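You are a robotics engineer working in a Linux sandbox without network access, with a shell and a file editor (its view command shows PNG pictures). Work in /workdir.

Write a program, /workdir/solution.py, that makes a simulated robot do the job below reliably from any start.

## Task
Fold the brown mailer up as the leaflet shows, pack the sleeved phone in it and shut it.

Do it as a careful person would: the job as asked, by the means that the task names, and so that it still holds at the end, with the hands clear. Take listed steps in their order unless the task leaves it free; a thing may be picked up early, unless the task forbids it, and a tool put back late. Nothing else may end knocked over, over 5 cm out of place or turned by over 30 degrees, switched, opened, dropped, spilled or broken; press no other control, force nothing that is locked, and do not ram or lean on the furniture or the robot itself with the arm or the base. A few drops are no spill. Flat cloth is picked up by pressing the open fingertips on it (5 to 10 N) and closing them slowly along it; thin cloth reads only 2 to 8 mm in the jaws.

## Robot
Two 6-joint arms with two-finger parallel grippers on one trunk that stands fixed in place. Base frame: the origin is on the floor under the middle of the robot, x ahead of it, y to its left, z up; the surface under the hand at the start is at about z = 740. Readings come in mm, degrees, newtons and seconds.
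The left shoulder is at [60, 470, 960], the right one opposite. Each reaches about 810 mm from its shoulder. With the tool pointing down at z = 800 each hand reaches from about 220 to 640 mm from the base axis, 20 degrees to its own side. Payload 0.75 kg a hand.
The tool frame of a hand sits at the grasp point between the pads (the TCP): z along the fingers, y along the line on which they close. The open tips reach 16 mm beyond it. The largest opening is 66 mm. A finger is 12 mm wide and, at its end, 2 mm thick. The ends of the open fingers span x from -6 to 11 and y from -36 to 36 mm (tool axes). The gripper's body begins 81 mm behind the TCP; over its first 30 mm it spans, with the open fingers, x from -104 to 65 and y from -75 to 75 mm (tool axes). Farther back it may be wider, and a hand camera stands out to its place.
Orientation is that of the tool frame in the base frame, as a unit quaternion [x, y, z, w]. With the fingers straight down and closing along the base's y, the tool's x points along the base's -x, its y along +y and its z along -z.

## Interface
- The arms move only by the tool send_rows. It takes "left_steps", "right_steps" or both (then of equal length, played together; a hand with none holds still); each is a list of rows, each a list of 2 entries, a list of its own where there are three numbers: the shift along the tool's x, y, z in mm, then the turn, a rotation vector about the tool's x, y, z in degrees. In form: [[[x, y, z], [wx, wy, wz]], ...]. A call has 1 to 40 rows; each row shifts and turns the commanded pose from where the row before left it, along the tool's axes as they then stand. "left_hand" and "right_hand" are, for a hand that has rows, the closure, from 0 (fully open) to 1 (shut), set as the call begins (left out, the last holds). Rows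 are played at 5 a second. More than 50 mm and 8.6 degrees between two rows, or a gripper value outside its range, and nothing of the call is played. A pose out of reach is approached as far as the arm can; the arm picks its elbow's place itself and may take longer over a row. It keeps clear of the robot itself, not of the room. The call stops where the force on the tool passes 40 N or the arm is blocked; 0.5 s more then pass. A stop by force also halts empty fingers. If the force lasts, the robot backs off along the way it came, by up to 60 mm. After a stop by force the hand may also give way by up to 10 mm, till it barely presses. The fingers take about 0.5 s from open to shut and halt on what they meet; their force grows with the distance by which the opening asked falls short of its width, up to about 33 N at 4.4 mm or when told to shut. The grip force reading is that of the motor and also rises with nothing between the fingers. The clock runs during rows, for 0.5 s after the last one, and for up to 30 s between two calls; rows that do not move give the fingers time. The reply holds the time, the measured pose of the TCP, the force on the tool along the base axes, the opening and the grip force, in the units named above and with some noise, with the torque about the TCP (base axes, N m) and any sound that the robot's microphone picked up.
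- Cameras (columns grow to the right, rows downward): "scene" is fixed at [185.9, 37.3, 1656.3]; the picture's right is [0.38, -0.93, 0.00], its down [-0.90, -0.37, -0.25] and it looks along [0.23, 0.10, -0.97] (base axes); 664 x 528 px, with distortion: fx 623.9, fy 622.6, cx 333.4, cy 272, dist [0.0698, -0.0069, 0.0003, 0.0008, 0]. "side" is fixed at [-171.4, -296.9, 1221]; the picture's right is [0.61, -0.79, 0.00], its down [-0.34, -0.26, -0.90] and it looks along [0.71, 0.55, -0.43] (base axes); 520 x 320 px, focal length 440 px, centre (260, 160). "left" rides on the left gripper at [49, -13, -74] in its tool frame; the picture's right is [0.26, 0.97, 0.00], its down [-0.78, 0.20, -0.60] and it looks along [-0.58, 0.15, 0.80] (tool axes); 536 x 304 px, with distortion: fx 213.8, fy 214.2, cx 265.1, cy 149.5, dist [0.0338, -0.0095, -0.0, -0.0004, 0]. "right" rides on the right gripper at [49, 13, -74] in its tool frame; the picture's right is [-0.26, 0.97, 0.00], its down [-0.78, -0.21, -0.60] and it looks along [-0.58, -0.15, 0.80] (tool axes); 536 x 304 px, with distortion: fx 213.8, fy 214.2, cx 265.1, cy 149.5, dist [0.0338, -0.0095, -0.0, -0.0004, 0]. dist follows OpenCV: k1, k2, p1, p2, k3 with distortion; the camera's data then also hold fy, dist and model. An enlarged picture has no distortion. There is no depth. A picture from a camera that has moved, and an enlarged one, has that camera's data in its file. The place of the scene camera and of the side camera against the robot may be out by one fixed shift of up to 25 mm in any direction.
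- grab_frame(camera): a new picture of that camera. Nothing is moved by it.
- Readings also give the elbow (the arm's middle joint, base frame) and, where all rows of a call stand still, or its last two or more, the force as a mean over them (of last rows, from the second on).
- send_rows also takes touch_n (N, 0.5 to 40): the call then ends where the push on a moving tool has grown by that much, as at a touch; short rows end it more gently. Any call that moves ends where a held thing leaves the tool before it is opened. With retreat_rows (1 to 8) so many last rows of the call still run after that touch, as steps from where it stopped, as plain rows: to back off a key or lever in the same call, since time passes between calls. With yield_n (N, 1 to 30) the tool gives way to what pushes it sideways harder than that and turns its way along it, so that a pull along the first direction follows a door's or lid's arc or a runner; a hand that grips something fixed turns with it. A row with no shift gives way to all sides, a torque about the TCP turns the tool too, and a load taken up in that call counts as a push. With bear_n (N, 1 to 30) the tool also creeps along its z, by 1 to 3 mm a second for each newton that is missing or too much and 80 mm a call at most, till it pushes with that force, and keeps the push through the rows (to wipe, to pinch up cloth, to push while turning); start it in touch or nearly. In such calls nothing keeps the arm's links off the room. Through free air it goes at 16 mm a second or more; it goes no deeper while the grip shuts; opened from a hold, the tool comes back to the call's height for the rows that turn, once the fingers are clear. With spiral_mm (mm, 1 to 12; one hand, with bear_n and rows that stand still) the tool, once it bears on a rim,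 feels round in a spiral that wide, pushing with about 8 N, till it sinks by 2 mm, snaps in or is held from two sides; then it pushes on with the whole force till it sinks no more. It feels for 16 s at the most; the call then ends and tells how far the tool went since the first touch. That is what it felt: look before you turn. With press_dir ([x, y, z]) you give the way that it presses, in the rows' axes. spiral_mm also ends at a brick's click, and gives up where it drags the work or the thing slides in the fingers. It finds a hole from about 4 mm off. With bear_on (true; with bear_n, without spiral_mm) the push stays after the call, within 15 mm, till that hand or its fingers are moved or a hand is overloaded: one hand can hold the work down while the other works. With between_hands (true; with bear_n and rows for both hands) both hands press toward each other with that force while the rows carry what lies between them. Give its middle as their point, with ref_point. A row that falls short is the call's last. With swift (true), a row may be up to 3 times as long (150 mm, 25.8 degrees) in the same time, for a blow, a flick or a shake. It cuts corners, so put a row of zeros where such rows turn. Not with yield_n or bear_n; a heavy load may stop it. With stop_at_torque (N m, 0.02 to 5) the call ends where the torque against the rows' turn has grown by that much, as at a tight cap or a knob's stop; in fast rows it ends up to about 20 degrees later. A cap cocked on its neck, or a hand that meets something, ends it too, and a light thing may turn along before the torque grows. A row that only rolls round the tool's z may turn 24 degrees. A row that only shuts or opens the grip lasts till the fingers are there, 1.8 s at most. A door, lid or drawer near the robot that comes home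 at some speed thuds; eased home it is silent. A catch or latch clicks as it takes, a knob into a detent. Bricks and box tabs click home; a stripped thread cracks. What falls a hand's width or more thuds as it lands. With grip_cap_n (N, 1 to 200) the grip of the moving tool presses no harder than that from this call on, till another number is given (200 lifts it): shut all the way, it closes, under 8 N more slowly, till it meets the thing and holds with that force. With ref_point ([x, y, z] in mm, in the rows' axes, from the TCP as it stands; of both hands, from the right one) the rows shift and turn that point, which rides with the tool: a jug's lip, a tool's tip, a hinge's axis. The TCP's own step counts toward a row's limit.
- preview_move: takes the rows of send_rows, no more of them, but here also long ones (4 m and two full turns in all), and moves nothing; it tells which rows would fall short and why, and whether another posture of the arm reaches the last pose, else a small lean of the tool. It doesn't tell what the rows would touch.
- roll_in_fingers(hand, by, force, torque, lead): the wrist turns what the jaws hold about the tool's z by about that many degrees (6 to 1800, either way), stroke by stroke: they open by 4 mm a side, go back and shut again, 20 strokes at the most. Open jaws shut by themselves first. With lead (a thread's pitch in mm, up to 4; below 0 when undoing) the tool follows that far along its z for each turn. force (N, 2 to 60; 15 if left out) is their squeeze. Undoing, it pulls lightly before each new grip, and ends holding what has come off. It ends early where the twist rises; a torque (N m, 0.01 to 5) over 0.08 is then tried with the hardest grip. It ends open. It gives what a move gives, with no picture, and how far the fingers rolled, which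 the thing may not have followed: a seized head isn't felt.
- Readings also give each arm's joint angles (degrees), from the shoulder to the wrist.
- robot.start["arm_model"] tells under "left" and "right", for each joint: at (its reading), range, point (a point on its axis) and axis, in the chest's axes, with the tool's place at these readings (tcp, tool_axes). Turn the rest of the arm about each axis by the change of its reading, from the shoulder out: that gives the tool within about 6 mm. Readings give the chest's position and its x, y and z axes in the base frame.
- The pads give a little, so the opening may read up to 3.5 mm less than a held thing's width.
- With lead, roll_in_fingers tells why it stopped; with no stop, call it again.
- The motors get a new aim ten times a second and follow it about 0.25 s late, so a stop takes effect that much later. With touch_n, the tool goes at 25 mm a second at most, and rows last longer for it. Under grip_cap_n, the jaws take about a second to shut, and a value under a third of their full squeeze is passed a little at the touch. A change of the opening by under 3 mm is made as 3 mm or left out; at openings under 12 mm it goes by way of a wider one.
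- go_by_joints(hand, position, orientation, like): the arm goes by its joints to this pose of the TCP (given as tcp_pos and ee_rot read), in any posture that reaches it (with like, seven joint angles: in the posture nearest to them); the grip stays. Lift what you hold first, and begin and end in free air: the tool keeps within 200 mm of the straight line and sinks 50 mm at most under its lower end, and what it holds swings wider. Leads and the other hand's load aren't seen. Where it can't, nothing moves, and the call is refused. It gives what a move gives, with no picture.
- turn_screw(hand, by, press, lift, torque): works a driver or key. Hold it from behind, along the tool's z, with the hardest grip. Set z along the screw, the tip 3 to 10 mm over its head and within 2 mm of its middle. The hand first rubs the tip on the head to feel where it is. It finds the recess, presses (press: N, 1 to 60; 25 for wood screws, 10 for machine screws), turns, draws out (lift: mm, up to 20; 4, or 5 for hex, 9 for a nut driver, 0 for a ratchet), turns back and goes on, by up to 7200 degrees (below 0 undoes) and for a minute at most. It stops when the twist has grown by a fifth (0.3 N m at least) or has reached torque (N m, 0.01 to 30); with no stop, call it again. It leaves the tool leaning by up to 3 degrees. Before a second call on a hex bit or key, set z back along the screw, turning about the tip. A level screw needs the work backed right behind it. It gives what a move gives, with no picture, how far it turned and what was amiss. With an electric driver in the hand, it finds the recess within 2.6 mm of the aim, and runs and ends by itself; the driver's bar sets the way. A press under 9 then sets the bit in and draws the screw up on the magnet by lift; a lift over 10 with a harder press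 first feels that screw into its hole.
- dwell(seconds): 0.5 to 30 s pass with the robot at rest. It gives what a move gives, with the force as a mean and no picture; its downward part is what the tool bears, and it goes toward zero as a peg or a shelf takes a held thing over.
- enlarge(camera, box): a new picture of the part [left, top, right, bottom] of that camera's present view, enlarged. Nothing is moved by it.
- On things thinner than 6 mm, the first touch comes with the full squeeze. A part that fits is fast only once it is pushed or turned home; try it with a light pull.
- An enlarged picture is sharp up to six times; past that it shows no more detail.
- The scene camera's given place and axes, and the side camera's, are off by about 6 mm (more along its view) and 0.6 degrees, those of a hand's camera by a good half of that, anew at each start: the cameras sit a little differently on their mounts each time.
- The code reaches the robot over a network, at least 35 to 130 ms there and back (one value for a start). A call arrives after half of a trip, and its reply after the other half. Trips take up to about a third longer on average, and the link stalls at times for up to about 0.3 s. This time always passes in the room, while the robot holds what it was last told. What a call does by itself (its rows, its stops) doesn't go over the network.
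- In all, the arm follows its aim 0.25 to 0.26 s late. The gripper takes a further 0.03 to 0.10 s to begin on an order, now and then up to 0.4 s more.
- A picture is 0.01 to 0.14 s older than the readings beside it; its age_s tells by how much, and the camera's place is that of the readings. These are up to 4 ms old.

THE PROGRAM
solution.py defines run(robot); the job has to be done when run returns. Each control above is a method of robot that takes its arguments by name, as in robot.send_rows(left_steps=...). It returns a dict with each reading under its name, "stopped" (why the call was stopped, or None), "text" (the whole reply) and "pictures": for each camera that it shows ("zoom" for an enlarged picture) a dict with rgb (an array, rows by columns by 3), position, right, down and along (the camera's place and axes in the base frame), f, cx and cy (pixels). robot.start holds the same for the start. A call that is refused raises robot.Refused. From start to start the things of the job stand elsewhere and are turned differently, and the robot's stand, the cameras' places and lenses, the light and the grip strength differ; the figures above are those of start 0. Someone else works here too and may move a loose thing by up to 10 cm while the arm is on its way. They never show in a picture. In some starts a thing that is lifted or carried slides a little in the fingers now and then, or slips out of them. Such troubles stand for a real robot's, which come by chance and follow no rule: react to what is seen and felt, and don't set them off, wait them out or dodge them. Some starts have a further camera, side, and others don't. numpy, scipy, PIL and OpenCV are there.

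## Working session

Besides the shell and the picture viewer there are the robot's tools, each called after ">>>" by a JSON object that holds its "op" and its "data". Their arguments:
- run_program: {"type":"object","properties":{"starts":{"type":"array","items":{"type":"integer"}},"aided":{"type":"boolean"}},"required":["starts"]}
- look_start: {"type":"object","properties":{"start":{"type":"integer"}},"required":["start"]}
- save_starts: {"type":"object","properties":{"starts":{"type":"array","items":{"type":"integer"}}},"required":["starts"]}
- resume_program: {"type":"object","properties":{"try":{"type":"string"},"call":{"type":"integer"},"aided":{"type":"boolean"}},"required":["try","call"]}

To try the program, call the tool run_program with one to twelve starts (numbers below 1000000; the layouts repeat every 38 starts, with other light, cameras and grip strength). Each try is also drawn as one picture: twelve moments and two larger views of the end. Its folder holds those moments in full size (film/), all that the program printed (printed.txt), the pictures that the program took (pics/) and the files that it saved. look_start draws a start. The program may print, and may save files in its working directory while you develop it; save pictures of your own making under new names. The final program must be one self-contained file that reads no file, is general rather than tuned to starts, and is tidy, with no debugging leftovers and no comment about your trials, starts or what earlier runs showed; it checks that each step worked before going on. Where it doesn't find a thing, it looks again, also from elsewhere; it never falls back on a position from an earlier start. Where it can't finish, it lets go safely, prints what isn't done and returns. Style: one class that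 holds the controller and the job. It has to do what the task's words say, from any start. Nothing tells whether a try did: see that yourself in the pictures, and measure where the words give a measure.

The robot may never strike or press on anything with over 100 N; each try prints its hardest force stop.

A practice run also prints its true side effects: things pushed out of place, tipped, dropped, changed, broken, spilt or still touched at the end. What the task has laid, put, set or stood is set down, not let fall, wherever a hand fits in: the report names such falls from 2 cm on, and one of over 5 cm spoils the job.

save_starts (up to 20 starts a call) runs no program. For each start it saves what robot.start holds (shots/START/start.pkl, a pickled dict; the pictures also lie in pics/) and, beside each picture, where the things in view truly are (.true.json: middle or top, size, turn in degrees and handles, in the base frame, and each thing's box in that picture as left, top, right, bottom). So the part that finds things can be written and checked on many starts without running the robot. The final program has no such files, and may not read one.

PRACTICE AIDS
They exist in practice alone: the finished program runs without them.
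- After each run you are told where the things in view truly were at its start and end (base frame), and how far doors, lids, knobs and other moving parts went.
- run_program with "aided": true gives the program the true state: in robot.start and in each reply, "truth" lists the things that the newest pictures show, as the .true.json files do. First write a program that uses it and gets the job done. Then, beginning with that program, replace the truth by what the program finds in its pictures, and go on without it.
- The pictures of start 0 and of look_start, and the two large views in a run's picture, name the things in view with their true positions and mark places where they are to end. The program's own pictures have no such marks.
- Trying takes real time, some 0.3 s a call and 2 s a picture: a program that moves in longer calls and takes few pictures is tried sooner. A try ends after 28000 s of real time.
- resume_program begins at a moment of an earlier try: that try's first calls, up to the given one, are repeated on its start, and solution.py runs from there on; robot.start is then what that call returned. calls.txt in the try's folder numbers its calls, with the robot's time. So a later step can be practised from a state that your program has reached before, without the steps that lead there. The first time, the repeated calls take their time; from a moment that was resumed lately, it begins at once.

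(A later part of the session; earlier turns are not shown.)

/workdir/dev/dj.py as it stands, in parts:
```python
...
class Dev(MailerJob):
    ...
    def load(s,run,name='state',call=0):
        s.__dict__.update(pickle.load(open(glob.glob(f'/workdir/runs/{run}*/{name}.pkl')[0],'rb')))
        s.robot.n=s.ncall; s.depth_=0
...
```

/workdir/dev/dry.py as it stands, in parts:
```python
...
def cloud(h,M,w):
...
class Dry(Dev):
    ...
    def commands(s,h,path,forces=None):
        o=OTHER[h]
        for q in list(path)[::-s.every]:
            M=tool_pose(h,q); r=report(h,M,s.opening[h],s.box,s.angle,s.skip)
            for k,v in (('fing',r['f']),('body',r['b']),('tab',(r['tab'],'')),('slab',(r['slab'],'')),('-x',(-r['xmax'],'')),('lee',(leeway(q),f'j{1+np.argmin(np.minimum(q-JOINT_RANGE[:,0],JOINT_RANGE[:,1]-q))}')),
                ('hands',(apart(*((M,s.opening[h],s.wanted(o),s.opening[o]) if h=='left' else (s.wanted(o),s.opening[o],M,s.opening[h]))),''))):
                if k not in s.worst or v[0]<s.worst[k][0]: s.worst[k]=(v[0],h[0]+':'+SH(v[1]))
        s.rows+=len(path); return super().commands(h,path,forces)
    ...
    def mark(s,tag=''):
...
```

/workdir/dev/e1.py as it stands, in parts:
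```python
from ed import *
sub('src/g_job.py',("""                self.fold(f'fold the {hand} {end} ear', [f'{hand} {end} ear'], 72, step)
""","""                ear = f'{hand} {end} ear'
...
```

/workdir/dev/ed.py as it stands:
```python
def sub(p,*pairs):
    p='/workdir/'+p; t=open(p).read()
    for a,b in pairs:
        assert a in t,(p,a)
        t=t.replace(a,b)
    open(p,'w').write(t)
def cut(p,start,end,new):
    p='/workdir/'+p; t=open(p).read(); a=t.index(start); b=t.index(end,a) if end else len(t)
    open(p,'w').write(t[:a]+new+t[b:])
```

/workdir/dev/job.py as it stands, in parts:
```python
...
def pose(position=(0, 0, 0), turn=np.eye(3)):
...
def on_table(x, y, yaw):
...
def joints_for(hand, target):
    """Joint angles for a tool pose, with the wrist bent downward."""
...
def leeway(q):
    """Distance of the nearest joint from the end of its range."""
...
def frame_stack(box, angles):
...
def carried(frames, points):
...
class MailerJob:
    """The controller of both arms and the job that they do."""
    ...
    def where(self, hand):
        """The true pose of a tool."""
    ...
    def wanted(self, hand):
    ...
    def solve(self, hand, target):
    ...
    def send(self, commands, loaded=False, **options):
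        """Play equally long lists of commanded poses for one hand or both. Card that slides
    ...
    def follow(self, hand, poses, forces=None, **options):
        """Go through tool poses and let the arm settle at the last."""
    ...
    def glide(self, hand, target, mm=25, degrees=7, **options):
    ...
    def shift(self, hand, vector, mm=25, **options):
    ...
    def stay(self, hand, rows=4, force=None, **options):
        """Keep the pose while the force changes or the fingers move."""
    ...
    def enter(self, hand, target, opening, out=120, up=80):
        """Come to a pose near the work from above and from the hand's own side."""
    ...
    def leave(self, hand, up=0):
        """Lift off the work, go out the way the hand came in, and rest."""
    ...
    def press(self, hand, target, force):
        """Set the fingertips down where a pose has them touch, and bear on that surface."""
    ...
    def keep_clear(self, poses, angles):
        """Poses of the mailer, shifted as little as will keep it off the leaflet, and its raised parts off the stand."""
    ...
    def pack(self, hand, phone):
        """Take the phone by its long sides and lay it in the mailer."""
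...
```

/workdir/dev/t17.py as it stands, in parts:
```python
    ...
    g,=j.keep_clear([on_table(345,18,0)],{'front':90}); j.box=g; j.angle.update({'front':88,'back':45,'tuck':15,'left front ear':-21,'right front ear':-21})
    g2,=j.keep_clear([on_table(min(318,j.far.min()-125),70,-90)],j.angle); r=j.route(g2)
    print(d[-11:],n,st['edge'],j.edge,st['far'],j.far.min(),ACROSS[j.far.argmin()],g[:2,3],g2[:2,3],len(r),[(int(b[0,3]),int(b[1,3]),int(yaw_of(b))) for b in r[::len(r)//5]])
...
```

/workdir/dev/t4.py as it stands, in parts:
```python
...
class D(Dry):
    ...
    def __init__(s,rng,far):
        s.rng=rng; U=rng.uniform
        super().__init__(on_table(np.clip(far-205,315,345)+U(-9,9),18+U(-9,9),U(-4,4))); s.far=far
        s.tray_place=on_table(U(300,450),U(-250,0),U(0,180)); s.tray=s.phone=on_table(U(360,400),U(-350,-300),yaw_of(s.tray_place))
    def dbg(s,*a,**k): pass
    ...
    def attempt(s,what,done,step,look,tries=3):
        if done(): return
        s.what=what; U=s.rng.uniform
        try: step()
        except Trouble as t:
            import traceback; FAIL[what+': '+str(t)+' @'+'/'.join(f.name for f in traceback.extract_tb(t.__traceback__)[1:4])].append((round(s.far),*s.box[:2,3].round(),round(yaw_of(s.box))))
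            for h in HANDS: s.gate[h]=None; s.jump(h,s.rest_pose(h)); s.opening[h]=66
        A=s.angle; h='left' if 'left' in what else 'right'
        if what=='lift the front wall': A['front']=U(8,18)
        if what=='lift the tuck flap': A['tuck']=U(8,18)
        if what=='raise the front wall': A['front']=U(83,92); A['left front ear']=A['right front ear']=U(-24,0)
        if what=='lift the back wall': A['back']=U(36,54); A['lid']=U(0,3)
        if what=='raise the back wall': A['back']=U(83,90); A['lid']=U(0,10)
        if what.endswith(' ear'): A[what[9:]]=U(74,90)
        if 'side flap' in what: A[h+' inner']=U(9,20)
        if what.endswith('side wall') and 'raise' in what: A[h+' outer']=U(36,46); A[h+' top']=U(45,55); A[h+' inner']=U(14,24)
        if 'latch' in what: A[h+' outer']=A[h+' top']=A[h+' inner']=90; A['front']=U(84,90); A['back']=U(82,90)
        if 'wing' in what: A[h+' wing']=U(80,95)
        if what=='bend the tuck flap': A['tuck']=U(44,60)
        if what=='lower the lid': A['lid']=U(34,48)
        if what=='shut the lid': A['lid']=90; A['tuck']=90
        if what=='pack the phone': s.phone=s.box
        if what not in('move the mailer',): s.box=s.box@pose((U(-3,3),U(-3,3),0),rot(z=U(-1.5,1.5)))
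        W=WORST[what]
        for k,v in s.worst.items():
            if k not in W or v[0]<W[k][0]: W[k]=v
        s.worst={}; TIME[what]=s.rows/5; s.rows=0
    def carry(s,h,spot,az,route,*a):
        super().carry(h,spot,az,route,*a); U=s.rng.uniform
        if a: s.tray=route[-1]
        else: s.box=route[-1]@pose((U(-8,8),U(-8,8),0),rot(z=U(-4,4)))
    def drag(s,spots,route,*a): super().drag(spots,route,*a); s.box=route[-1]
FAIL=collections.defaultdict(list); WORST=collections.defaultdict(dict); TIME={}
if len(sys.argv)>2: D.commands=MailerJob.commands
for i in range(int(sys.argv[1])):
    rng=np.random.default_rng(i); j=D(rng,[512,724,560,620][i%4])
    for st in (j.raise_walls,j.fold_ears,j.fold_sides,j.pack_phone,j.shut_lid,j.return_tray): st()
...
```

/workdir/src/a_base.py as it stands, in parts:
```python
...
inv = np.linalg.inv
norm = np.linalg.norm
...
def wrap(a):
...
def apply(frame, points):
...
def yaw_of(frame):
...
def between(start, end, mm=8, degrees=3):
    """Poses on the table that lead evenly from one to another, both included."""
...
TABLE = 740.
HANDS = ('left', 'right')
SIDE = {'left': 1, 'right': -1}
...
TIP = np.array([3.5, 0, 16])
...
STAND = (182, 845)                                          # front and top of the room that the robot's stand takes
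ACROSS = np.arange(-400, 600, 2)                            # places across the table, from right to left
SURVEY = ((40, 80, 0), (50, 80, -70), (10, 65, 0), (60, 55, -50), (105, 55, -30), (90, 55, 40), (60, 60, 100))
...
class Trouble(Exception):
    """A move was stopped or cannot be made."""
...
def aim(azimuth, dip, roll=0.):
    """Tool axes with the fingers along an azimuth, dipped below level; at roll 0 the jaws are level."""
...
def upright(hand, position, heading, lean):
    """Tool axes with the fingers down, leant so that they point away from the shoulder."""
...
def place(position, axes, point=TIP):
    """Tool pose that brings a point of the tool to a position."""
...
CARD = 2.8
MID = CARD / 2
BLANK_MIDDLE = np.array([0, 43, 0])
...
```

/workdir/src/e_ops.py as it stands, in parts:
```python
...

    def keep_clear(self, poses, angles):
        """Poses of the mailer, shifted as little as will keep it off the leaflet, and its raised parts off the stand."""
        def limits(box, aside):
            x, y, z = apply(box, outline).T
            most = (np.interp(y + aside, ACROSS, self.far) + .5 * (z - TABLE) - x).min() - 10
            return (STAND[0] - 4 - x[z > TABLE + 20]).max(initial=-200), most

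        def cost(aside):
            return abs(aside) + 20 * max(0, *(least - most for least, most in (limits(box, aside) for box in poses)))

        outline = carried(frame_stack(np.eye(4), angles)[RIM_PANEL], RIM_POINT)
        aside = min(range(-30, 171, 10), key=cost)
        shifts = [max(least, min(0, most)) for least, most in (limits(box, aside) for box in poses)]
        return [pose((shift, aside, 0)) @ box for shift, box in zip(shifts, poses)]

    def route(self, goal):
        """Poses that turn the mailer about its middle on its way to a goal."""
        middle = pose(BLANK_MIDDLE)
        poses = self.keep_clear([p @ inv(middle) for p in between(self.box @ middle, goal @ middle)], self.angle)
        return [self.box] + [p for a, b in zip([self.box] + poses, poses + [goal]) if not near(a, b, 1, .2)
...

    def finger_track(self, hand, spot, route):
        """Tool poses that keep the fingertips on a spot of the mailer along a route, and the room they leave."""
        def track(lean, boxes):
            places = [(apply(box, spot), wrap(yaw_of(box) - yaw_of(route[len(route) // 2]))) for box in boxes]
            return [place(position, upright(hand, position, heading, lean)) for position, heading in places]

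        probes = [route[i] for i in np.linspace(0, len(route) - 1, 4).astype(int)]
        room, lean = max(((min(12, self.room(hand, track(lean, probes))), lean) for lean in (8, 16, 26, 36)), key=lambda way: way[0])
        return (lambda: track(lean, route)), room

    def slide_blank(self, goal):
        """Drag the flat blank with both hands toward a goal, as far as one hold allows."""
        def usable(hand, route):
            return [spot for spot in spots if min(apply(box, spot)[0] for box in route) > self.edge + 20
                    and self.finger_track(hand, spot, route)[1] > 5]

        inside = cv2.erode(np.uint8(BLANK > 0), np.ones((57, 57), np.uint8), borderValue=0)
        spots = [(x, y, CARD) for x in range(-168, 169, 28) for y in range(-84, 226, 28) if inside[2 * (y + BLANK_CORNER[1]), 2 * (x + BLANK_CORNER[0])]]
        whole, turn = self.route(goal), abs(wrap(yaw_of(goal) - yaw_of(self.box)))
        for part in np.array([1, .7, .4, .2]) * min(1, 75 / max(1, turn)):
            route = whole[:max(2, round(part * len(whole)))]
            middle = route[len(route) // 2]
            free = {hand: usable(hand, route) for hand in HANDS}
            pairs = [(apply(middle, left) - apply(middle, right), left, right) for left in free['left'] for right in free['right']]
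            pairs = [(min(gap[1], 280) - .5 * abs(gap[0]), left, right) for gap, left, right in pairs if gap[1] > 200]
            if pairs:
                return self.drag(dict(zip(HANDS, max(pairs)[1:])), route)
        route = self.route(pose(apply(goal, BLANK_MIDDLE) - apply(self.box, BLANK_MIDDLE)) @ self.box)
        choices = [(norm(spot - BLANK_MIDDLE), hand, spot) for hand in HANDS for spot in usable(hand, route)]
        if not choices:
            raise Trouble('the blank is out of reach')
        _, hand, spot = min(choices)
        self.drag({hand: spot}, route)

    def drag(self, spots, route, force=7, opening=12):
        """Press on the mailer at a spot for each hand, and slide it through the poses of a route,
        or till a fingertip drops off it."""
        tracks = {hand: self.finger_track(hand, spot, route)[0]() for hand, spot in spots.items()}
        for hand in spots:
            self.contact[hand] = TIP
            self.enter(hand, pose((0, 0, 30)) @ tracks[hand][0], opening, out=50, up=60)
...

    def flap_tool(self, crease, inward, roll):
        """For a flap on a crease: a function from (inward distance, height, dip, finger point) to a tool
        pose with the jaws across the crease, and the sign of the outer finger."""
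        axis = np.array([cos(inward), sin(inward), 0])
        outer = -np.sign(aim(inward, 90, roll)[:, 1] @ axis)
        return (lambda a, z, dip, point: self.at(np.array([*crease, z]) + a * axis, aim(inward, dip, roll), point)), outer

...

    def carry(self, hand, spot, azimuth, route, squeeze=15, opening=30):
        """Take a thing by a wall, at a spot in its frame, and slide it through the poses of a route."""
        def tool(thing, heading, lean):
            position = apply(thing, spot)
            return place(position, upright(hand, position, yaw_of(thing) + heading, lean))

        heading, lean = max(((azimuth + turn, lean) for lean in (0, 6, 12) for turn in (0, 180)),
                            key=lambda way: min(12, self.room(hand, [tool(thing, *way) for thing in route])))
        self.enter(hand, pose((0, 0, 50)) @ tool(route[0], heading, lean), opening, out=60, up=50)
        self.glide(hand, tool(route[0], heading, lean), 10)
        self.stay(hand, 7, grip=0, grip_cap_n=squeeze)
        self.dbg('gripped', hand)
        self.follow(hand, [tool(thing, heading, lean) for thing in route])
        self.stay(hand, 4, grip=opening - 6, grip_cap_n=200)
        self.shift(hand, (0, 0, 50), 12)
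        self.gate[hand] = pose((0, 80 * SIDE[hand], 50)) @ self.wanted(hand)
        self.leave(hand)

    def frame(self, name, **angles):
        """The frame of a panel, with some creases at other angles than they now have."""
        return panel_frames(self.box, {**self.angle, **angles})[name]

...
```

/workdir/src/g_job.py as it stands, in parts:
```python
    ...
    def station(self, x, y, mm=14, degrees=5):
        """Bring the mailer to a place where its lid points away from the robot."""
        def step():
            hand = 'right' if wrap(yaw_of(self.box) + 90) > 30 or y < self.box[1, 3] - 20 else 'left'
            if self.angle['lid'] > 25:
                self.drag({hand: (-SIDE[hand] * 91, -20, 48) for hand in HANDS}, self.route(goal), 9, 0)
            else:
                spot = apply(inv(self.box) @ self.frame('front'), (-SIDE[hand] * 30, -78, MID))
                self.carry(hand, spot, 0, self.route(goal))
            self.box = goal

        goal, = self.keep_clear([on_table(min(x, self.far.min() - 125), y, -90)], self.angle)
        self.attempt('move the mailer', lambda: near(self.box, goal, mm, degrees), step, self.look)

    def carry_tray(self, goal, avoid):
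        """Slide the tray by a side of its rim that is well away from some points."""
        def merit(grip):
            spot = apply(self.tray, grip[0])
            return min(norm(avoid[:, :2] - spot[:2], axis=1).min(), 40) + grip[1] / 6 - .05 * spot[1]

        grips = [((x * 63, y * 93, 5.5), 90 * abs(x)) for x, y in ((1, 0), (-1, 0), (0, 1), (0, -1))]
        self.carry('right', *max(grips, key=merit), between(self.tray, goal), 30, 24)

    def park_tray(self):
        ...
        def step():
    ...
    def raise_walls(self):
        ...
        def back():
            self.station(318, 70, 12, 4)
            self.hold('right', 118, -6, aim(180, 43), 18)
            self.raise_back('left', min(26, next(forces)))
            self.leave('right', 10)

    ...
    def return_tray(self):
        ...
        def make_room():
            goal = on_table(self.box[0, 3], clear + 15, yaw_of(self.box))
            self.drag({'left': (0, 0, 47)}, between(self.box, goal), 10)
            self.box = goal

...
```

```bash
cd /workdir/dev; python3 - <<'E'
from ed import *
sub('dev/t4.py',("""        super().__init__(on_table(np.clip(far-205,315,345)+U(-9,9),18+U(-9,9),U(-4,4))); s.far=far
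""","""        super().__init__(None); s.far=far; s.box=s.keep_clear([on_table(345,18,0)],{'front':90})[0]@pose((U(-9,9),U(-9,9),0),rot(z=U(-4,4)))
"""),("(round(s.far),","(round(s.far.min()),"),("j=D(rng,[512,724,560,620][i%4])","j=D(rng,FARS[LAY[i%len(LAY)]][1])"),
("if len(sys.argv)>2: D.commands=MailerJob.commands","FARS=pickle.load(open('/tmp/fars.pk','rb')); LAY=eval(sys.argv[2])\nif len(sys.argv)>3: D.commands=MailerJob.commands"))
sub('dev/dry.py',("('-x',(-r['xmax'],'')),","('leaf',((lambda A:(np.interp(A[:,1],ACROSS,s.far)+.58*(A[:,2]-740)-A[:,0]).min())(np.vstack(cloud(h,M,s.opening[h])[:2])),'')),"))
E
(python3 t4.py 4 [33] > /tmp/a.txt &  python3 t4.py 4 [19] > /tmp/b.txt; wait); cat /tmp/a.txt; echo; cat /tmp/b.txt
```

```text
lift the front wall              body 30 r: | tab 82 r: | slab 35 r: | leaf 168 r: | lee 0 r:j2 | hands 99 r: t 26
lift the tuck flap               body 30 l: | tab 68 l: | slab 66 l: | leaf 188 l: | lee 9 l:j5 | hands 99 l: t 37
raise the front wall             body 22 l:lid | tab 25 l: | slab 44 r: | leaf 115 r: | lee 4 r:j5 | hands 15 r: t 43
lift the back wall               body 14 r:front | tab 36 l: | slab 64 r: | leaf 159 r: | lee 4 r:j2 | hands 12 l: t 46
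move the mailer                  body 0 r:tuck | tab 83 r: | slab 19 l: | leaf 112 r: | lee 2 r:j5 | hands 11 l: t 16
raise the back wall               t 0
fold the right back ear          body 18 l:Lwing | tab 25 l: | slab 0 l: | leaf 318 l: | lee 16 l:j6 | hands 99 l: t 8
fold the right front ear         body 18 l:Lwing | tab 25 l: | slab 0 l: | leaf 98 r: | lee 10 r:j2 | hands 99 l: t 8
fold the left back ear            t 0
fold the left front ear           t 0
lift the right side flap         body 0 r:Rwing | tab 69 r: | slab 62 r: | leaf 145 r: | lee 22 r:j2 | hands 99 r: t 38
raise the right side wall        body 0 l:tuck | tab 33 r: | slab 0 l: | leaf 152 l: | lee 5 r:j6 | hands 46 r: t 62
latch the right side wall        body 0 r:Rwing | tab 25 l: | slab 0 l: | leaf 136 r: | lee 10 r:j5 | hands 99 l: t 54
lift the left side flap          body 0 l:Lwing | tab 69 l: | slab 0 l: | leaf 171 l: | lee 17 l:j5 | hands 99 l: t 38
raise the left side wall         body 0 r:tuck | tab 33 l: | slab 45 l: | leaf 124 r: | lee 10 l:j6 | hands 46 l: t 62
latch the left side wall         body 3 l:Lwing | tab 70 r: | slab 34 l: | leaf 164 l: | lee 8 l:j5 | hands 91 l: t 54
pack the phone                   body 0 r:tuck | tab 98 r: | slab 65 r: | leaf 113 r: | lee 21 r:j5 | hands 99 r: t 29
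bend the left wing               body 17 r:tuck | tab 106 l: | slab 94 l: | leaf 125 l: | lee 7 l:j6 | hands 62 l: t 45
bend the right wing              body 16 l:tuck | tab 106 r: | slab 97 r: | leaf 146 l: | lee 7 r:j6 | hands 62 r: t 45
bend the tuck flap               body 30 r: | tab 60 r: | slab 95 r: | leaf 172 r: | lee 19 r:j4 | hands 99 r: t 28
lower the lid                    body 12 r:tuck | tab 156 r: | slab 94 r: | leaf 144 r: | lee 24 r:j3 | hands 99 r: t 27
shut the lid                     body 6 r:tuck | tab 71 l: | slab 0 l: | leaf 97 l: | lee 18 l:j5 | hands 15 r: t 42
slide the mailer aside           body 30 l: | tab 128 l: | slab 107 l: | leaf 120 l: | lee 22 l:j5 | hands 99 l: t 16
slide the tray back              body 30 r: | tab 83 r: | slab 88 r: | leaf 108 r: | lee 8 r:j6 | hands 99 r: t 14
31 move the mailer: the right hand cannot reach so far @step/carry/carry [[472, 319, 157, -8], [472, 321, 158, -7], [472, 319, 160, -7], [472, 319, 162, -6]]
4 raise the back wall: the right hand cannot reach so far @back/hold/enter [[472, 319, 157, -8], [472, 317, 168, -1], [472, 316, 151, 3], [472, 308, 155, 3]]
4 fold the right back ear: the right hand cannot reach so far @step/fold_back_ear/push_round [[472, 321, 158, -7], [472, 316, 171, -1], [472, 314, 149, 2], [472, 305, 156, 2]]
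4 fold the right front ear: the right hand cannot reach so far @step/fold_front_ear/push_round [[472, 319, 160, -7], [472, 316, 172, -1], [472, 315, 151, 2], [472, 306, 159, 1]]
4 fold the left back ear: the right hand cannot reach so far @step/hold_side/hold [[472, 319, 162, -6], [472, 314, 173, -1], [472, 315, 152, 3], [472, 305, 160, 2]]
4 fold the left front ear: the right hand cannot reach so far @step/hold_side/hold [[472, 319, 161, -6], [472, 314, 175, -1], [472, 317, 152, 4], [472, 307, 161, 3]]
1 lift the front wall: a joint of the right arm would pass its range @<lambda>/pry/press [[472, 317, 166, -3]]
1 lift the right side flap: the right hand cannot reach so far @lift/pry/enter [[472, 316, 175, -1]]
1 raise the right side wall: the right hand cannot reach so far @stand/raise_side/raise_flap [[472, 314, 177, 0]]
1 latch the right side wall: the right hand cannot reach so far @latch/roll_over/enter [[472, 313, 174, 1]]
1 raise the left side wall: the right hand cannot reach so far @stand/hold/enter [[472, 314, 175, -1]]
1 latch the left side wall: the right hand cannot reach so far @latch/hold_side/hold [[472, 316, 173, -1]]
1 pack the phone: the fingers missed the phone @step/pack [[472, 317, 170, -1]]
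1 bend the left wing: the right hand cannot reach so far @wing/clamp_lid/enter [[472, 319, 172, 0]]
1 bend the right wing: the right hand cannot reach so far @wing/fold_wing/push_round [[472, 318, 173, -1]]
1 bend the tuck flap: the right hand cannot reach so far @bend/bend_tuck/enter [[472, 315, 175, -2]]
1 lower the lid: the right hand cannot reach so far @lower/lower_lid/enter [[472, 314, 176, -3]]
1 move the mailer: a joint of the right arm would pass its range @step/drag/drag [[472, 311, 175, -3]]
1 shut the lid: the right hand cannot reach so far @shut/tuck_in/enter [[472, 311, 175, -3]]

lift the front wall              body 30 r: | tab 69 r: | slab 34 r: | leaf 190 r: | lee 12 r:j2 | hands 99 r: t 39
lift the tuck flap               body 30 l: | tab 68 l: | slab 66 l: | leaf 174 l: | lee 12 l:j5 | hands 99 l: t 38
raise the front wall             body 22 l:lid | tab 25 l: | slab 44 r: | leaf 169 r: | lee 6 r:j5 | hands 15 r: t 43
lift the back wall               body 14 r:front | tab 36 l: | slab 64 r: | leaf 161 r: | lee 7 r:j5 | hands 12 l: t 45
move the mailer                  body 0 r:lid | tab 108 r: | slab 29 r: | leaf 132 r: | lee 10 r:j2 | hands 99 r: t 12
raise the back wall              body 13 l:lid | tab 22 r: | slab 67 r: | leaf 33 l: | lee 18 l:j2 | hands 95 l: t 59
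fold the right back ear          body 8 r:Rwing | tab 25 l: | slab 97 r: | leaf 119 r: | lee 13 r:j5 | hands 99 l: t 44
fold the right front ear         body 4 r:Rwing | tab 25 l: | slab 44 r: | leaf 157 r: | lee 24 r:j3 | hands 99 l: t 39
fold the left back ear           body 8 l:Lwing | tab 25 r: | slab 89 l: | leaf 95 l: | lee 14 l:j5 | hands 99 r: t 44
fold the left front ear          body 4 l:Lwing | tab 25 r: | slab 42 l: | leaf 189 l: | lee 23 r:j5 | hands 99 r: t 40
lift the right side flap         body 0 r:Rwing | tab 69 r: | slab 65 r: | leaf 176 r: | lee 22 r:j2 | hands 99 r: t 38
raise the right side wall        body 0 l:lid | tab 33 r: | slab 46 r: | leaf 186 l: | lee 5 r:j6 | hands 46 r: t 62
latch the right side wall        body 3 r:Rwing | tab 25 l: | slab 35 r: | leaf 170 r: | lee 11 r:j5 | hands 99 l: t 54
lift the left side flap          body 0 l:Lwing | tab 69 l: | slab 65 l: | leaf 200 l: | lee 22 l:j5 | hands 99 l: t 38
raise the left side wall         body 0 l:Lwing | tab 33 l: | slab 48 l: | leaf 158 r: | lee 10 l:j6 | hands 46 l: t 63
latch the left side wall         body 1 l:Lwing | tab 70 r: | slab 36 l: | leaf 187 r: | lee 8 l:j6 | hands 91 l: t 54
pack the phone                   body 0 r:tuck | tab 98 r: | slab 72 r: | leaf 144 r: | lee 20 r:j2 | hands 99 r: t 11
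bend the left wing               body 16 r:tuck | tab 106 l: | slab 102 l: | leaf 116 l: | lee 5 l:j6 | hands 62 l: t 46
bend the right wing              body 16 l:tuck | tab 106 r: | slab 120 r: | leaf 151 l: | lee 5 r:j6 | hands 62 r: t 46
bend the tuck flap               body 30 r: | tab 63 r: | slab 122 r: | leaf 160 r: | lee 24 r:j3 | hands 99 r: t 28
lower the lid                    body 11 r:tuck | tab 158 r: | slab 107 r: | leaf 139 r: | lee 24 r:j3 | hands 99 r: t 28
shut the lid                     body 5 l:lid | tab 71 l: | slab 35 r: | leaf 97 l: | lee 18 l:j5 | hands 14 r: t 42
slide the mailer aside           body 30 l: | tab 128 l: | slab 122 l: | leaf 133 l: | lee 22 l:j2 | hands 99 l: t 17
slide the tray back              body 30 r: | tab 95 r: | slab 88 r: | leaf 128 r: | lee 8 r:j6 | hands 99 r: t 14
2 pack the phone: the fingers missed the phone @step/pack [[510, 365, -5, -90], [510, 365, -5, -90]]
```

```bash
cd /workdir/dev; python3 - <<'E'
from ed import *
cut('src/e_ops.py','    def finger_track','    def flap_tool','''    def finger_track(self, hand, spot, route):
        """Tool poses that keep the fingertips on a spot of the blank along a route, and the room they leave."""
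        def track(lean, boxes):
            places = [(apply(box, spot), wrap(yaw_of(box) - yaw_of(route[len(route) // 2]))) for box in boxes]
            return [place(position, upright(hand, position, heading, lean)) for position, heading in places]

        probes = [route[i] for i in np.linspace(0, len(route) - 1, 4).astype(int)]
        rooms = {lean: min(12, self.room(hand, track(lean, probes))) for lean in (8, 16, 26, 36)}
        lean = max(rooms, key=rooms.get)
        return (lambda: track(lean, route)), rooms[lean]

    def slide_blank(self, goal):
        """Drag the flat blank with both hands toward a goal, as far as one hold allows."""
        def usable(hand, route):
            return [spot for spot in spots if min(apply(box, spot)[0] for box in route) > self.edge + 20
                    and self.finger_track(hand, spot, route)[1] > 5]

        def drag(holds):
            self.drag({hand: self.finger_track(hand, spot, route)[0]() for hand, spot in holds})

        inside = cv2.erode(np.uint8(BLANK > 0), np.ones((57, 57), np.uint8), borderValue=0)
        spots = [(x, y, CARD) for x in range(-168, 169, 28) for y in range(-84, 226, 28)
                 if inside[2 * (y + BLANK_CORNER[1]), 2 * (x + BLANK_CORNER[0])]]
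        whole, turn = self.route(goal), abs(wrap(yaw_of(goal) - yaw_of(self.box)))
        for part in np.array([1, .7, .4, .2]) * min(1, 75 / max(1, turn)):
            route = whole[:max(2, round(part * len(whole)))]
            middle = route[len(route) // 2]
            pairs = [(apply(middle, pair[0]) - apply(middle, pair[1]), pair)
                     for pair in itertools.product(*(usable(hand, route) for hand in HANDS))]
            pairs = [(min(gap[1], 280) - .5 * abs(gap[0]), pair) for gap, pair in pairs if gap[1] > 200]
            if pairs:
                return drag(zip(HANDS, max(pairs)[1]))
        route = self.route(pose(apply(goal, BLANK_MIDDLE) - apply(self.box, BLANK_MIDDLE)) @ self.box)
        choices = [(norm(spot - BLANK_MIDDLE), (hand, spot)) for hand in HANDS for spot in usable(hand, route)]
        if not choices:
            raise Trouble('the blank is out of reach')
        drag([min(choices)[1]])

    def tow(self, route):
        """Drag the mailer along a route with a hand on each of its side flaps."""
        tracks = {}
        for hand in HANDS:
            s = -SIDE[hand]
            x, z = (91, 47.6) if f'{hand} outer' in self.fixed else (115, CARD)
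            tracks[hand] = [box @ place((s * x, 0, z + 4), aim(90 + s * 112, 42)) for box in route]
        self.drag(tracks, 9, 0)

    def drag(self, tracks, force=7, opening=12):
        """Press on the mailer and slide it, each hand along its track, to the end or till a fingertip drops off."""
        for hand, track in tracks.items():
            self.contact[hand] = TIP
            self.enter(hand, pose((0, 0, 30)) @ track[0], opening, out=50, up=60)
            self.press(hand, track[0], force)
        for first in range(0, len(track) - 1, 6):
            commands, heights = {}, {hand: apply(self.where(hand), TIP)[2] for hand in tracks}
            for hand, track in tracks.items():
                lift = pose((0, 0, heights[hand] - apply(track[first], TIP)[2]))
                poses = [lift @ target for target in track[first:first + 7]]
                moves = np.diff([p[:3, 3] for p in poses], axis=0)
                forces = [force * (.6 * move / max(1, norm(move)) - (0, 0, 1)) for move in moves]
                path = [self.solve(hand, p) for p in poses[1:]]
                commands[hand] = self.commands(hand, path + path[-1:], forces + forces[-1:])
            self.send(commands)
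            if any(apply(self.where(hand), TIP)[2] < heights[hand] - 2 for hand in tracks):
                break
        self.dbg('dragged', 'left')
        self.dbg('dragged', 'right')
        for hand in tracks:
            self.gate[hand] = pose((0, 50 * SIDE[hand], 90)) @ self.wanted(hand)
            self.leave(hand, up=25)

''')
cut('src/e_ops.py','    def carry(','    def frame(','''    def grip_track(self, hand, spot, azimuth, route):
        """Tool poses that hold a thing by a wall, at a spot in its frame, along a route, and the room they leave."""
        def tool(thing, heading, lean):
            position = apply(thing, spot)
            return place(position, upright(hand, position, yaw_of(thing) + heading, lean))

        tracks = [[tool(thing, azimuth + turn, lean) for thing in route] for lean in (0, 6, 12) for turn in (0, 180)]
        return max(((track, min(12, self.room(hand, track))) for track in tracks), key=lambda way: way[1])

    def carry(self, hand, track, squeeze=15, opening=30):
        """Take a thing by a wall and slide it along a track."""
        self.enter(hand, pose((0, 0, 50)) @ track[0], opening, out=60, up=50)
        self.glide(hand, track[0], 10)
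        self.stay(hand, 7, grip=0, grip_cap_n=squeeze)
        self.dbg('gripped', hand)
        self.follow(hand, track)
        self.stay(hand, 4, grip=opening - 6, grip_cap_n=200)
        self.shift(hand, (0, 0, 50), 12)
        self.gate[hand] = pose((0, 80 * SIDE[hand], 50)) @ self.wanted(hand)
        self.leave(hand)

''')
cut('src/g_job.py',"            hand = 'right' if wrap(yaw_of(self.box) + 90)","            self.box = goal",'''            route, wall = self.route(goal), inv(self.box) @ self.frame('front')
            rightward = wrap(yaw_of(self.box) + 90) > 30 or y < self.box[1, 3] - 20
            for hand in HANDS[::-1] if rightward else HANDS:
                track, room = self.grip_track(hand, apply(wall, (-SIDE[hand] * 30, -78, MID)), 0, route)
                if room > 0 and self.angle['lid'] < 25:
                    self.carry(hand, track)
                    break
            else:
                self.tow(route)
''')
sub('src/g_job.py',("""        self.carry('right', *max(grips, key=merit), between(self.tray, goal), 30, 24)
""","""        self.carry('right', self.grip_track('right', *max(grips, key=merit), between(self.tray, goal))[0], 30, 24)
"""),("self.drag({'left': (0, 0, 47)}, between(self.box, goal), 10)","self.drag({'left': self.finger_track('left', (0, 0, 47), between(self.box, goal))[0]()}, 10)"))
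sub('src/e_ops.py',("""        aside = min(range(-30, 171, 10), key=cost)
""","""        aside = min(range(-30, max(1, round(LANE - max(box[1, 3] for box in poses))), 10), key=cost)
"""))
sub('src/a_base.py',("ACROSS = np.arange","LANE = 135                                                  # both arms can work on the mailer so far to the left\nACROSS = np.arange"))
sub('dev/t4.py',("""    def carry(s,h,spot,az,route,*a):
        super().carry(h,spot,az,route,*a); U=s.rng.uniform
""","""    def route(s,g): s.rt=super().route(g); return s.rt
    def grip_track(s,h,spot,az,route): s.rt=route; return super().grip_track(h,spot,az,route)
    def carry(s,h,track,*a):
        super().carry(h,track,*a); U=s.rng.uniform; route=s.rt
"""),("    def drag(s,spots,route,*a): super().drag(spots,route,*a); s.box=route[-1]\n","    def tow(s,route): print('TOW',s.box[:2,3],s.angle['lid']); super().tow(route)\n"))
E
python3 t17.py | grep -E "start(57|71|51)"; (python3 t4.py 4 [33] > /tmp/a.txt &  python3 t4.py 40 [33,33,19,13] x > /tmp/b.txt; wait); cat /tmp/a.txt; echo; grep -v " t [0-9]*$" /tmp/b.txt
```

```text
092_start51 13 180 184 580 580 380 [345.  18.] [318.  70.] 31 [(345, 18, 0), (334, 21, -18), (330, 29, -36), (319, 41, -54), (316, 54, -72), (318, 70, -90)]
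094_start57 19 184 184 520 510 -68 [317.2  28. ] [318.  70.] 41 [(317, 28, 0), (323, 88, -9), (331, 94, -33), (313, 106, -57), (314, 123, -81), (318, 70, -90)]
097_start71 33 180 180 472 472 -60 [317.2 128. ] [318.  70.] 32 [(317, 128, 0), (327, 112, -14), (331, 97, -33), (320, 86, -51), (310, 78, -69), (316, 71, -87)]
lift the front wall              body 30 r: | tab 82 r: | slab 35 r: | leaf 158 r: | lee 1 r:j2 | hands 99 r: t 27
lift the tuck flap               body 30 l: | tab 68 l: | slab 66 l: | leaf 178 l: | lee 9 l:j5 | hands 99 l: t 38
raise the front wall             body 22 l:lid | tab 25 l: | slab 44 r: | leaf 114 r: | lee 5 r:j5 | hands 15 r: t 44
lift the back wall               body 14 r:front | tab 36 l: | slab 64 r: | leaf 149 r: | lee 11 r:j2 | hands 12 l: t 45
move the mailer                  body 0 r:Rwing | tab 108 r: | slab 27 r: | leaf 147 r: | lee 4 r:j2 | hands 99 r: t 12
raise the back wall              body 13 l:lid | tab 22 r: | slab 67 r: | leaf 1 l: | lee 18 l:j2 | hands 95 l: t 59
fold the right back ear          body 8 r:Rwing | tab 25 l: | slab 76 r: | leaf 102 r: | lee 13 r:j5 | hands 99 l: t 43
fold the right front ear         body 4 r:Rwing | tab 25 l: | slab 23 r: | leaf 141 r: | lee 24 l:j5 | hands 99 l: t 39
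fold the left back ear           body 8 l:Lwing | tab 25 r: | slab 68 l: | leaf 90 l: | lee 14 l:j5 | hands 99 r: t 44
fold the left front ear          body 4 l:Lwing | tab 25 r: | slab 22 l: | leaf 174 l: | lee 22 r:j5 | hands 99 r: t 39
lift the right side flap         body 0 r:Rwing | tab 69 r: | slab 62 r: | leaf 145 r: | lee 22 r:j2 | hands 99 r: t 38
raise the right side wall        body 0 l:lid | tab 33 r: | slab 43 r: | leaf 151 l: | lee 5 r:j6 | hands 46 r: t 62
latch the right side wall        body 3 r:Rwing | tab 25 l: | slab 34 r: | leaf 135 r: | lee 11 r:j5 | hands 99 l: t 54
lift the left side flap          body 0 l:Lwing | tab 69 l: | slab 62 l: | leaf 171 l: | lee 21 l:j5 | hands 99 l: t 38
raise the left side wall         body 0 l:Lwing | tab 33 l: | slab 45 l: | leaf 123 r: | lee 10 l:j6 | hands 46 l: t 63
latch the left side wall         body 1 l:Lwing | tab 70 r: | slab 34 l: | leaf 161 l: | lee 8 l:j6 | hands 91 l: t 54
pack the phone                   body 0 r:tuck | tab 98 r: | slab 66 r: | leaf 107 r: | lee 20 r:j2 | hands 99 r: t 29
bend the left wing               body 16 r:tuck | tab 106 l: | slab 100 l: | leaf 93 l: | lee 6 l:j6 | hands 62 l: t 45
bend the right wing              body 16 l:tuck | tab 106 r: | slab 105 r: | leaf 119 l: | lee 6 r:j6 | hands 62 r: t 45
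bend the tuck flap               body 30 r: | tab 63 r: | slab 108 r: | leaf 141 r: | lee 23 r:j4 | hands 99 r: t 28
lower the lid                    body 11 r:tuck | tab 158 r: | slab 96 r: | leaf 125 r: | lee 24 r:j3 | hands 99 r: t 28
shut the lid                     body 5 l:tuck | tab 71 l: | slab 20 r: | leaf 84 l: | lee 18 l:j5 | hands 14 r: t 42
slide the mailer aside           body 30 l: | tab 128 l: | slab 114 l: | leaf 108 l: | lee 24 l:j5 | hands 99 l: t 12
slide the tray back              body 30 r: | tab 83 r: | slab 88 r: | leaf 108 r: | lee 8 r:j6 | hands 99 r: t 14

17 pack the phone: the fingers missed the phone @step/pack [[580, 365, -5, -90], [510, 365, -5, -90], [510, 365, -5, -90], [580, 365, -5, -90]]
2 pack the phone: a joint of the right arm would pass its range @step/pack/glide [[472, 351, -1, -91], [472, 343, 2, -90]]
```

```bash
cd /workdir/dev; python3 - <<'E'
from ed import *
cut('src/e_ops.py','    def keep_clear','    def route(','''    def keep_clear(self, poses, angles):
        """Poses of the mailer, shifted to keep its raised parts off the robot's stand and all of it off the
        leaflet. Where it is too narrow between the two, they are taken to a lane farther left."""
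        def limits(box):
            x, y, z = apply(box, outline).T
            most = (np.interp(y, ACROSS, self.far) + .5 * (z - TABLE) - x).min() - 10
            return (STAND[0] - 4 - x[z > TABLE + 20]).max(initial=-200), most

        def aside(lane):
            return [pose((0, max(0, lane - box[1, 3]), 0)) @ box for box in poses]

        def cost(lane):
            return lane + 20 * max(0, *(least - most for least, most in map(limits, aside(lane))))

        outline = carried(frame_stack(np.eye(4), angles)[RIM_PANEL], RIM_POINT)
        poses = aside(min(range(LANE, round(min(LANE, *(box[1, 3] for box in poses))) - 11, -10), key=cost))
        return [pose((max(least, min(0, most)), 0, 0)) @ box for box, (least, most) in zip(poses, map(limits, poses))]

''')
sub('src/a_base.py',("LANE = 135 ","LANE = 130 "))
sub('src/g_job.py',("on_table(min(x, self.far.min() - 125), y, -90)","on_table(x, y, -90)"),("self.station(318, 70, 12, 4)","self.station(318, np.clip(self.box[1, 3], 70, LANE), 12, 4)"))
sub('dev/t17.py',("on_table(min(318,j.far.min()-125),70,-90)","on_table(318,np.clip(g[1,3],70,LANE),-90)"))
sub('dev/t4.py',("        s.what=what; U=s.rng.uniform\n        try: step()","        was=getattr(s,'what',''); s.what=what; U=s.rng.uniform\n        try: step()"),("        A=s.angle; h=","        s.what=was; A=s.angle; h="))
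E
python3 t17.py | grep -E "start(57|71|51)"; (python3 t4.py 4 [33] > /tmp/a.txt &  python3 t4.py 60 [33,33,19,13] x > /tmp/b.txt; wait); cat /tmp/a.txt | cut -c1-130; echo; grep -v " t [0-9]*$" /tmp/b.txt
```

```text
092_start51 13 180 184 580 580 380 [345.  18.] [318.  70.] 31 [(345, 18, 0), (334, 21, -18), (330, 29, -36), (319, 41, -54), (316, 54, -72), (318, 70, -90)]
094_start57 19 184 184 520 510 -68 [317.9  30. ] [318.  70.] 38 [(317, 30, 0), (320, 90, -6), (332, 90, -27), (323, 90, -48), (310, 90, -69), (318, 90, -90)]
097_start71 33 180 180 472 472 -60 [317.2 130. ] [318. 130.] 32 [(317, 130, 0), (327, 130, -14), (331, 130, -33), (320, 130, -51), (310, 130, -69), (316, 130, -87)]
lift the front wall              body 30 r: | tab 82 r: | slab 35 r: | leaf 158 r: | lee 2 r:j2 | hands 99 r: t 27
lift the tuck flap               body 30 l: | tab 68 l: | slab 66 l: | leaf 180 l: | lee 9 l:j5 | hands 99 l: t 38
raise the front wall             body 22 l:lid | tab 25 l: | slab 44 r: | leaf 114 r: | lee 4 r:j5 | hands 15 r: t 43
lift the back wall               body 14 r:front | tab 36 l: | slab 64 r: | leaf 149 r: | lee 11 r:j2 | hands 12 l: t 46
move the mailer                  body 0 r:Rwing | tab 108 r: | slab 27 r: | leaf 152 r: | lee 3 r:j2 | hands 94 r: t 12
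raise the back wall              body 13 l:lid | tab 22 r: | slab 67 r: | leaf 21 l: | lee 15 r:j5 | hands 95 l: t 59
fold the right back ear          body 8 r:Rwing | tab 25 l: | slab 97 r: | leaf 81 r: | lee 13 r:j5 | hands 99 l: t 44
fold the right front ear         body 4 r:Rwing | tab 25 l: | slab 44 r: | leaf 120 r: | lee 24 r:j3 | hands 99 l: t 39
fold the left back ear           body 8 l:Lwing | tab 25 r: | slab 89 l: | leaf 69 l: | lee 14 l:j5 | hands 99 r: t 44
fold the left front ear          body 4 l:Lwing | tab 25 r: | slab 42 l: | leaf 153 l: | lee 23 r:j5 | hands 99 r: t 40
lift the right side flap         body 0 r:Rwing | tab 69 r: | slab 65 r: | leaf 142 r: | lee 22 r:j2 | hands 99 r: t 38
raise the right side wall        body 0 l:lid | tab 33 r: | slab 46 r: | leaf 148 l: | lee 5 r:j6 | hands 46 r: t 62
latch the right side wall        body 3 r:Rwing | tab 25 l: | slab 35 r: | leaf 132 r: | lee 11 r:j5 | hands 99 l: t 54
lift the left side flap          body 0 l:Lwing | tab 69 l: | slab 65 l: | leaf 168 l: | lee 22 l:j5 | hands 99 l: t 38
raise the left side wall         body 0 l:Lwing | tab 33 l: | slab 48 l: | leaf 120 r: | lee 10 l:j6 | hands 46 l: t 63
latch the left side wall         body 1 l:Lwing | tab 70 r: | slab 36 l: | leaf 158 l: | lee 8 l:j6 | hands 91 l: t 54
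pack the phone                   body 0 r:tuck | tab 98 r: | slab 72 r: | leaf 94 r: | lee 20 r:j2 | hands 99 r: t 29
bend the left wing               body 16 r:tuck | tab 106 l: | slab 102 l: | leaf 87 l: | lee 5 l:j6 | hands 62 l: t 46
bend the right wing              body 16 l:tuck | tab 106 r: | slab 120 r: | leaf 112 l: | lee 5 r:j6 | hands 62 r: t 46
bend the tuck flap               body 30 r: | tab 63 r: | slab 122 r: | leaf 139 r: | lee 24 r:j3 | hands 99 r: t 28
lower the lid                    body 11 r:tuck | tab 158 r: | slab 107 r: | leaf 102 r: | lee 24 r:j3 | hands 99 r: t 28
shut the lid                     body 5 l:lid | tab 71 l: | slab 35 r: | leaf 61 l: | lee 18 l:j5 | hands 14 r: t 42
slide the mailer aside           body 30 l: | tab 128 l: | slab 122 l: | leaf 92 l: | lee 22 l:j2 | hands 99 l: t 17
slide the tray back              body 30 r: | tab 83 r: | slab 88 r: | leaf 108 r: | lee 8 r:j6 | hands 99 r: t 14

2 pack the phone: a joint of the right arm would pass its range @step/pack/glide [[472, 354, -1, -91], [472, 365, -5, -90]]
```

```bash
cd /workdir/dev; cat > t18.py <<'E'
from dry import *
import collections
rng=np.random.default_rng(0); U=rng.uniform; bad=collections.Counter()
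class D(Dry):
    commands=MailerJob.commands; what='pack the phone'
    def dbg(s,*a): pass
    def solve(s,h,M):
        q=joints_for(h,M); s.least=min(s.least,(leeway(q),q.round().tolist(),M[:3,3].round().tolist())); return q
L=[]
for i in range(300):
    j=D(on_table(365+U(-14,14),-5+U(-14,14),-90+U(-5,5))); j.least=(99,); ph=on_table(U(330,430),U(-380,-270),U(0,180))
    j.pack('right',ph@pose((0,0,16))); L.append((j.least,j.box[:2,3].round(),round(yaw_of(j.box)),ph[:2,3].round(),round(yaw_of(ph))))
for l in sorted(L,key=lambda l:l[0][0])[:14]: print(l)
E
python3 t18.py
```

```text
((np.float64(16.25580739633105), [61.0, 55.0, 58.0, -13.0, 63.0, -19.0], [377.0, 12.0, 776.0]), array([379.,   8.]), -95, array([ 338., -305.]), 39)
((np.float64(16.422930486705056), [61.0, 55.0, 58.0, -13.0, 63.0, -19.0], [376.0, 12.0, 776.0]), array([377.,   8.]), -95, array([ 416., -272.]), 172)
((np.float64(16.984530643244256), [61.0, 54.0, 59.0, -13.0, 61.0, -22.0], [377.0, 10.0, 776.0]), array([379.,   7.]), -92, array([ 411., -370.]), 164)
((np.float64(17.22399942781915), [61.0, 54.0, 60.0, -13.0, 62.0, -19.0], [374.0, 10.0, 776.0]), array([375.,   6.]), -94, array([ 331., -348.]), 72)
((np.float64(17.27680102315361), [61.0, 54.0, 60.0, -13.0, 61.0, -25.0], [376.0, 12.0, 776.0]), array([378.,   9.]), -89, array([ 421., -341.]), 49)
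((np.float64(17.515508951935075), [61.0, 53.0, 60.0, -13.0, 61.0, -21.0], [372.0, 10.0, 776.0]), array([373.,   7.]), -92, array([ 384., -331.]), 168)
((np.float64(17.66008628740434), [62.0, 53.0, 60.0, -14.0, 61.0, -18.0], [367.0, 11.0, 776.0]), array([368.,   7.]), -94, array([ 385., -356.]), 126)
((np.float64(17.67282194659336), [61.0, 53.0, 61.0, -14.0, 61.0, -18.0], [368.0, 10.0, 776.0]), array([369.,   7.]), -94, array([ 413., -338.]), 59)
((np.float64(17.839182502027057), [61.0, 53.0, 61.0, -13.0, 60.0, -25.0], [373.0, 11.0, 776.0]), array([375.,   8.]), -89, array([ 367., -315.]), 28)
((np.float64(17.87069474801612), [61.0, 53.0, 61.0, -13.0, 61.0, -19.0], [370.0, 8.0, 776.0]), array([372.,   5.]), -94, array([ 400., -290.]), 177)
((np.float64(17.958630096880924), [61.0, 53.0, 61.0, -13.0, 60.0, -24.0], [374.0, 9.0, 776.0]), array([376.,   6.]), -90, array([ 401., -330.]), 144)
((np.float64(18.030695089544892), [61.0, 53.0, 61.0, -13.0, 60.0, -24.0], [374.0, 9.0, 776.0]), array([376.,   5.]), -90, array([ 368., -302.]), 128)
((np.float64(18.071268992080576), [60.0, 53.0, 61.0, -13.0, 60.0, -24.0], [377.0, 6.0, 776.0]), array([379.,   3.]), -90, array([ 372., -283.]), 16)
((np.float64(18.12988948285937), [61.0, 53.0, 61.0, -13.0, 60.0, -22.0], [373.0, 8.0, 776.0]), array([375.,   4.]), -91, array([ 377., -289.]), 123)
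```

```bash
cd /workdir/dev; cat > t19.py <<'E'
from dry import *
full={f'{h} {p}':90 for h in HANDS for p in ('outer','top','inner','front ear','back ear')}
ears={f'{h} {p}':85 for h in HANDS for p in ('front ear','back ear')}
for name,A,fx in (('flat',{'front':88,'back':86,'lid':5,'tuck':12},0),('ears',{'front':88,'back':86,'lid':5,'tuck':12,**ears},0),*[(f'lid{l}',{'front':89,'back':88,'lid':l,'tuck':50,'left wing':88,'right wing':88,**full},1) for l in (5,35,50,62)]):
  for b in (on_table(255,-8,-90),on_table(270,40,-70),on_table(270,-50,-110),on_table(440,80,-90),on_table(400,-90,-100)):
    j=Dry(b,A); j.far[:]=600; j.dbg=lambda *a:0
    if fx: j.fixed|=set(full)
    r=j.route(on_table(370,-8,-90))
    try:
        j.tow(r[:2]); w=dict(j.worst); j.worst={}; j.tow(r); w['lee']=j.worst['lee']; w['slab']=j.worst['slab']; j.worst=w; j.mark(f'{name} {b[:2,3]} {yaw_of(b):.0f}')
    except Trouble as t: print(name,b[:2,3],t)
E
python3 t19.py
```

```text
flat [255.  -8.] -90 fing 11 r:Rbe | body 20 r:Rwing | tab 19 r: | slab 33 r: | leaf 267 r: | lee 23 r:j6 | hands 99 l: | t 51
flat [270.  40.] -70 fing 9 l:Lbe | body 19 l:Lwing | tab 19 l: | slab 0 l: | leaf 197 r: | lee 3 l:j6 | hands 99 l: | t 52
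flat [270. -50.] -110 fing 9 r:Rbe | body 19 r:Rwing | tab 19 l: | slab 0 r: | leaf 197 l: | lee 2 r:j6 | hands 99 l: | t 51
flat [440.  80.] -90 fing 17 r:Rbe | body 15 l:Lwing | tab 19 l: | slab 122 l: | leaf 89 l: | lee 14 r:j2 | hands 99 l: | t 55
flat [400. -90.] -100 fing 15 r:Rbe | body 16 r:Rwing | tab 19 l: | slab 122 l: | leaf 102 l: | lee 10 l:j2 | hands 99 l: | t 52
ears [255.  -8.] -90 fing 17 l:Lbe | body 20 r:Rwing | tab 19 r: | slab 33 r: | leaf 267 r: | lee 23 r:j6 | hands 99 l: | t 51
ears [270.  40.] -70 fing 13 l:Lbe | body 18 l:Lwing | tab 19 l: | slab 0 l: | leaf 202 r: | lee 3 l:j6 | hands 99 l: | t 52
ears [270. -50.] -110 fing 13 r:Rbe | body 17 r:Rwing | tab 19 l: | slab 0 r: | leaf 202 l: | lee 2 r:j6 | hands 99 l: | t 51
ears [440.  80.] -90 fing 13 l:Lbe | body 15 l:Lwing | tab 19 l: | slab 122 l: | leaf 89 l: | lee 14 r:j2 | hands 99 l: | t 55
ears [400. -90.] -100 fing 11 r:Rbe | body 16 r:Rwing | tab 19 l: | slab 122 l: | leaf 102 l: | lee 10 l:j2 | hands 99 l: | t 52
lid5 [255.  -8.] -90 fing 5 l:Louter | body 30 l: | tab 64 l: | slab 47 r: | leaf 293 l: | lee 24 l:j3 | hands 99 l: | t 49
lid5 [270.  40.] -70 fing 2 l:Ltop | body 27 l:tuck | tab 64 r: | slab 6 l: | leaf 236 r: | lee 19 l:j6 | hands 99 l: | t 50
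lid5 [270. -50.] -110 fing 2 r:Rwing | body 27 r:tuck | tab 64 r: | slab 6 r: | leaf 236 l: | lee 18 r:j6 | hands 99 l: | t 49
lid5 [440.  80.] -90 fing 2 l:Ltop | body 27 l:tuck | tab 64 l: | slab 122 l: | leaf 115 l: | lee 17 r:j2 | hands 99 l: | t 54
lid5 [400. -90.] -100 fing 2 r:Rtop | body 26 r:tuck | tab 64 r: | slab 122 l: | leaf 132 l: | lee 13 l:j2 | hands 99 l: | t 51
lid35 [255.  -8.] -90 fing 4 l:Lwing | body 30 l: | tab 64 l: | slab 47 r: | leaf 293 l: | lee 24 l:j3 | hands 99 l: | t 49
lid35 [270.  40.] -70 fing 0 l:Lwing | body 30 l: | tab 64 r: | slab 6 l: | leaf 236 r: | lee 19 l:j6 | hands 99 l: | t 50
lid35 [270. -50.] -110 fing 0 r:Rwing | body 30 l: | tab 64 r: | slab 6 r: | leaf 236 l: | lee 18 r:j6 | hands 99 l: | t 49
lid35 [440.  80.] -90 fing 0 l:Lwing | body 30 l: | tab 64 l: | slab 122 l: | leaf 115 l: | lee 17 r:j2 | hands 99 l: | t 54
lid35 [400. -90.] -100 fing 0 r:Rwing | body 30 l: | tab 64 r: | slab 122 l: | leaf 132 l: | lee 13 l:j2 | hands 99 l: | t 51
lid50 [255.  -8.] -90 fing 5 l:Lwing | body 30 l: | tab 64 l: | slab 47 r: | leaf 293 l: | lee 24 l:j3 | hands 99 l: | t 49
lid50 [270.  40.] -70 fing 0 l:Lwing | body 30 l: | tab 64 r: | slab 6 l: | leaf 236 r: | lee 19 l:j6 | hands 99 l: | t 50
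lid50 [270. -50.] -110 fing 0 r:Rwing | body 30 l: | tab 64 r: | slab 6 r: | leaf 236 l: | lee 18 r:j6 | hands 99 l: | t 49
lid50 [440.  80.] -90 fing 0 l:Lwing | body 30 l: | tab 64 l: | slab 122 l: | leaf 115 l: | lee 17 r:j2 | hands 99 l: | t 54
lid50 [400. -90.] -100 fing 0 r:Rwing | body 30 l: | tab 64 r: | slab 122 l: | leaf 132 l: | lee 13 l:j2 | hands 99 l: | t 51
lid62 [255.  -8.] -90 fing 5 l:Lwing | body 30 l: | tab 64 l: | slab 47 r: | leaf 293 l: | lee 24 l:j3 | hands 99 l: | t 49
lid62 [270.  40.] -70 fing 0 l:Lwing | body 30 l: | tab 64 r: | slab 6 l: | leaf 236 r: | lee 19 l:j6 | hands 99 l: | t 50
lid62 [270. -50.] -110 fing 0 r:Rwing | body 30 l: | tab 64 r: | slab 6 r: | leaf 236 l: | lee 18 r:j6 | hands 99 l: | t 49
lid62 [440.  80.] -90 fing 0 l:Lwing | body 30 l: | tab 64 l: | slab 122 l: | leaf 115 l: | lee 17 r:j2 | hands 99 l: | t 54
lid62 [400. -90.] -100 fing 0 r:Rwing | body 30 l: | tab 64 r: | slab 122 l: | leaf 132 l: | lee 13 l:j2 | hands 99 l: | t 51
```

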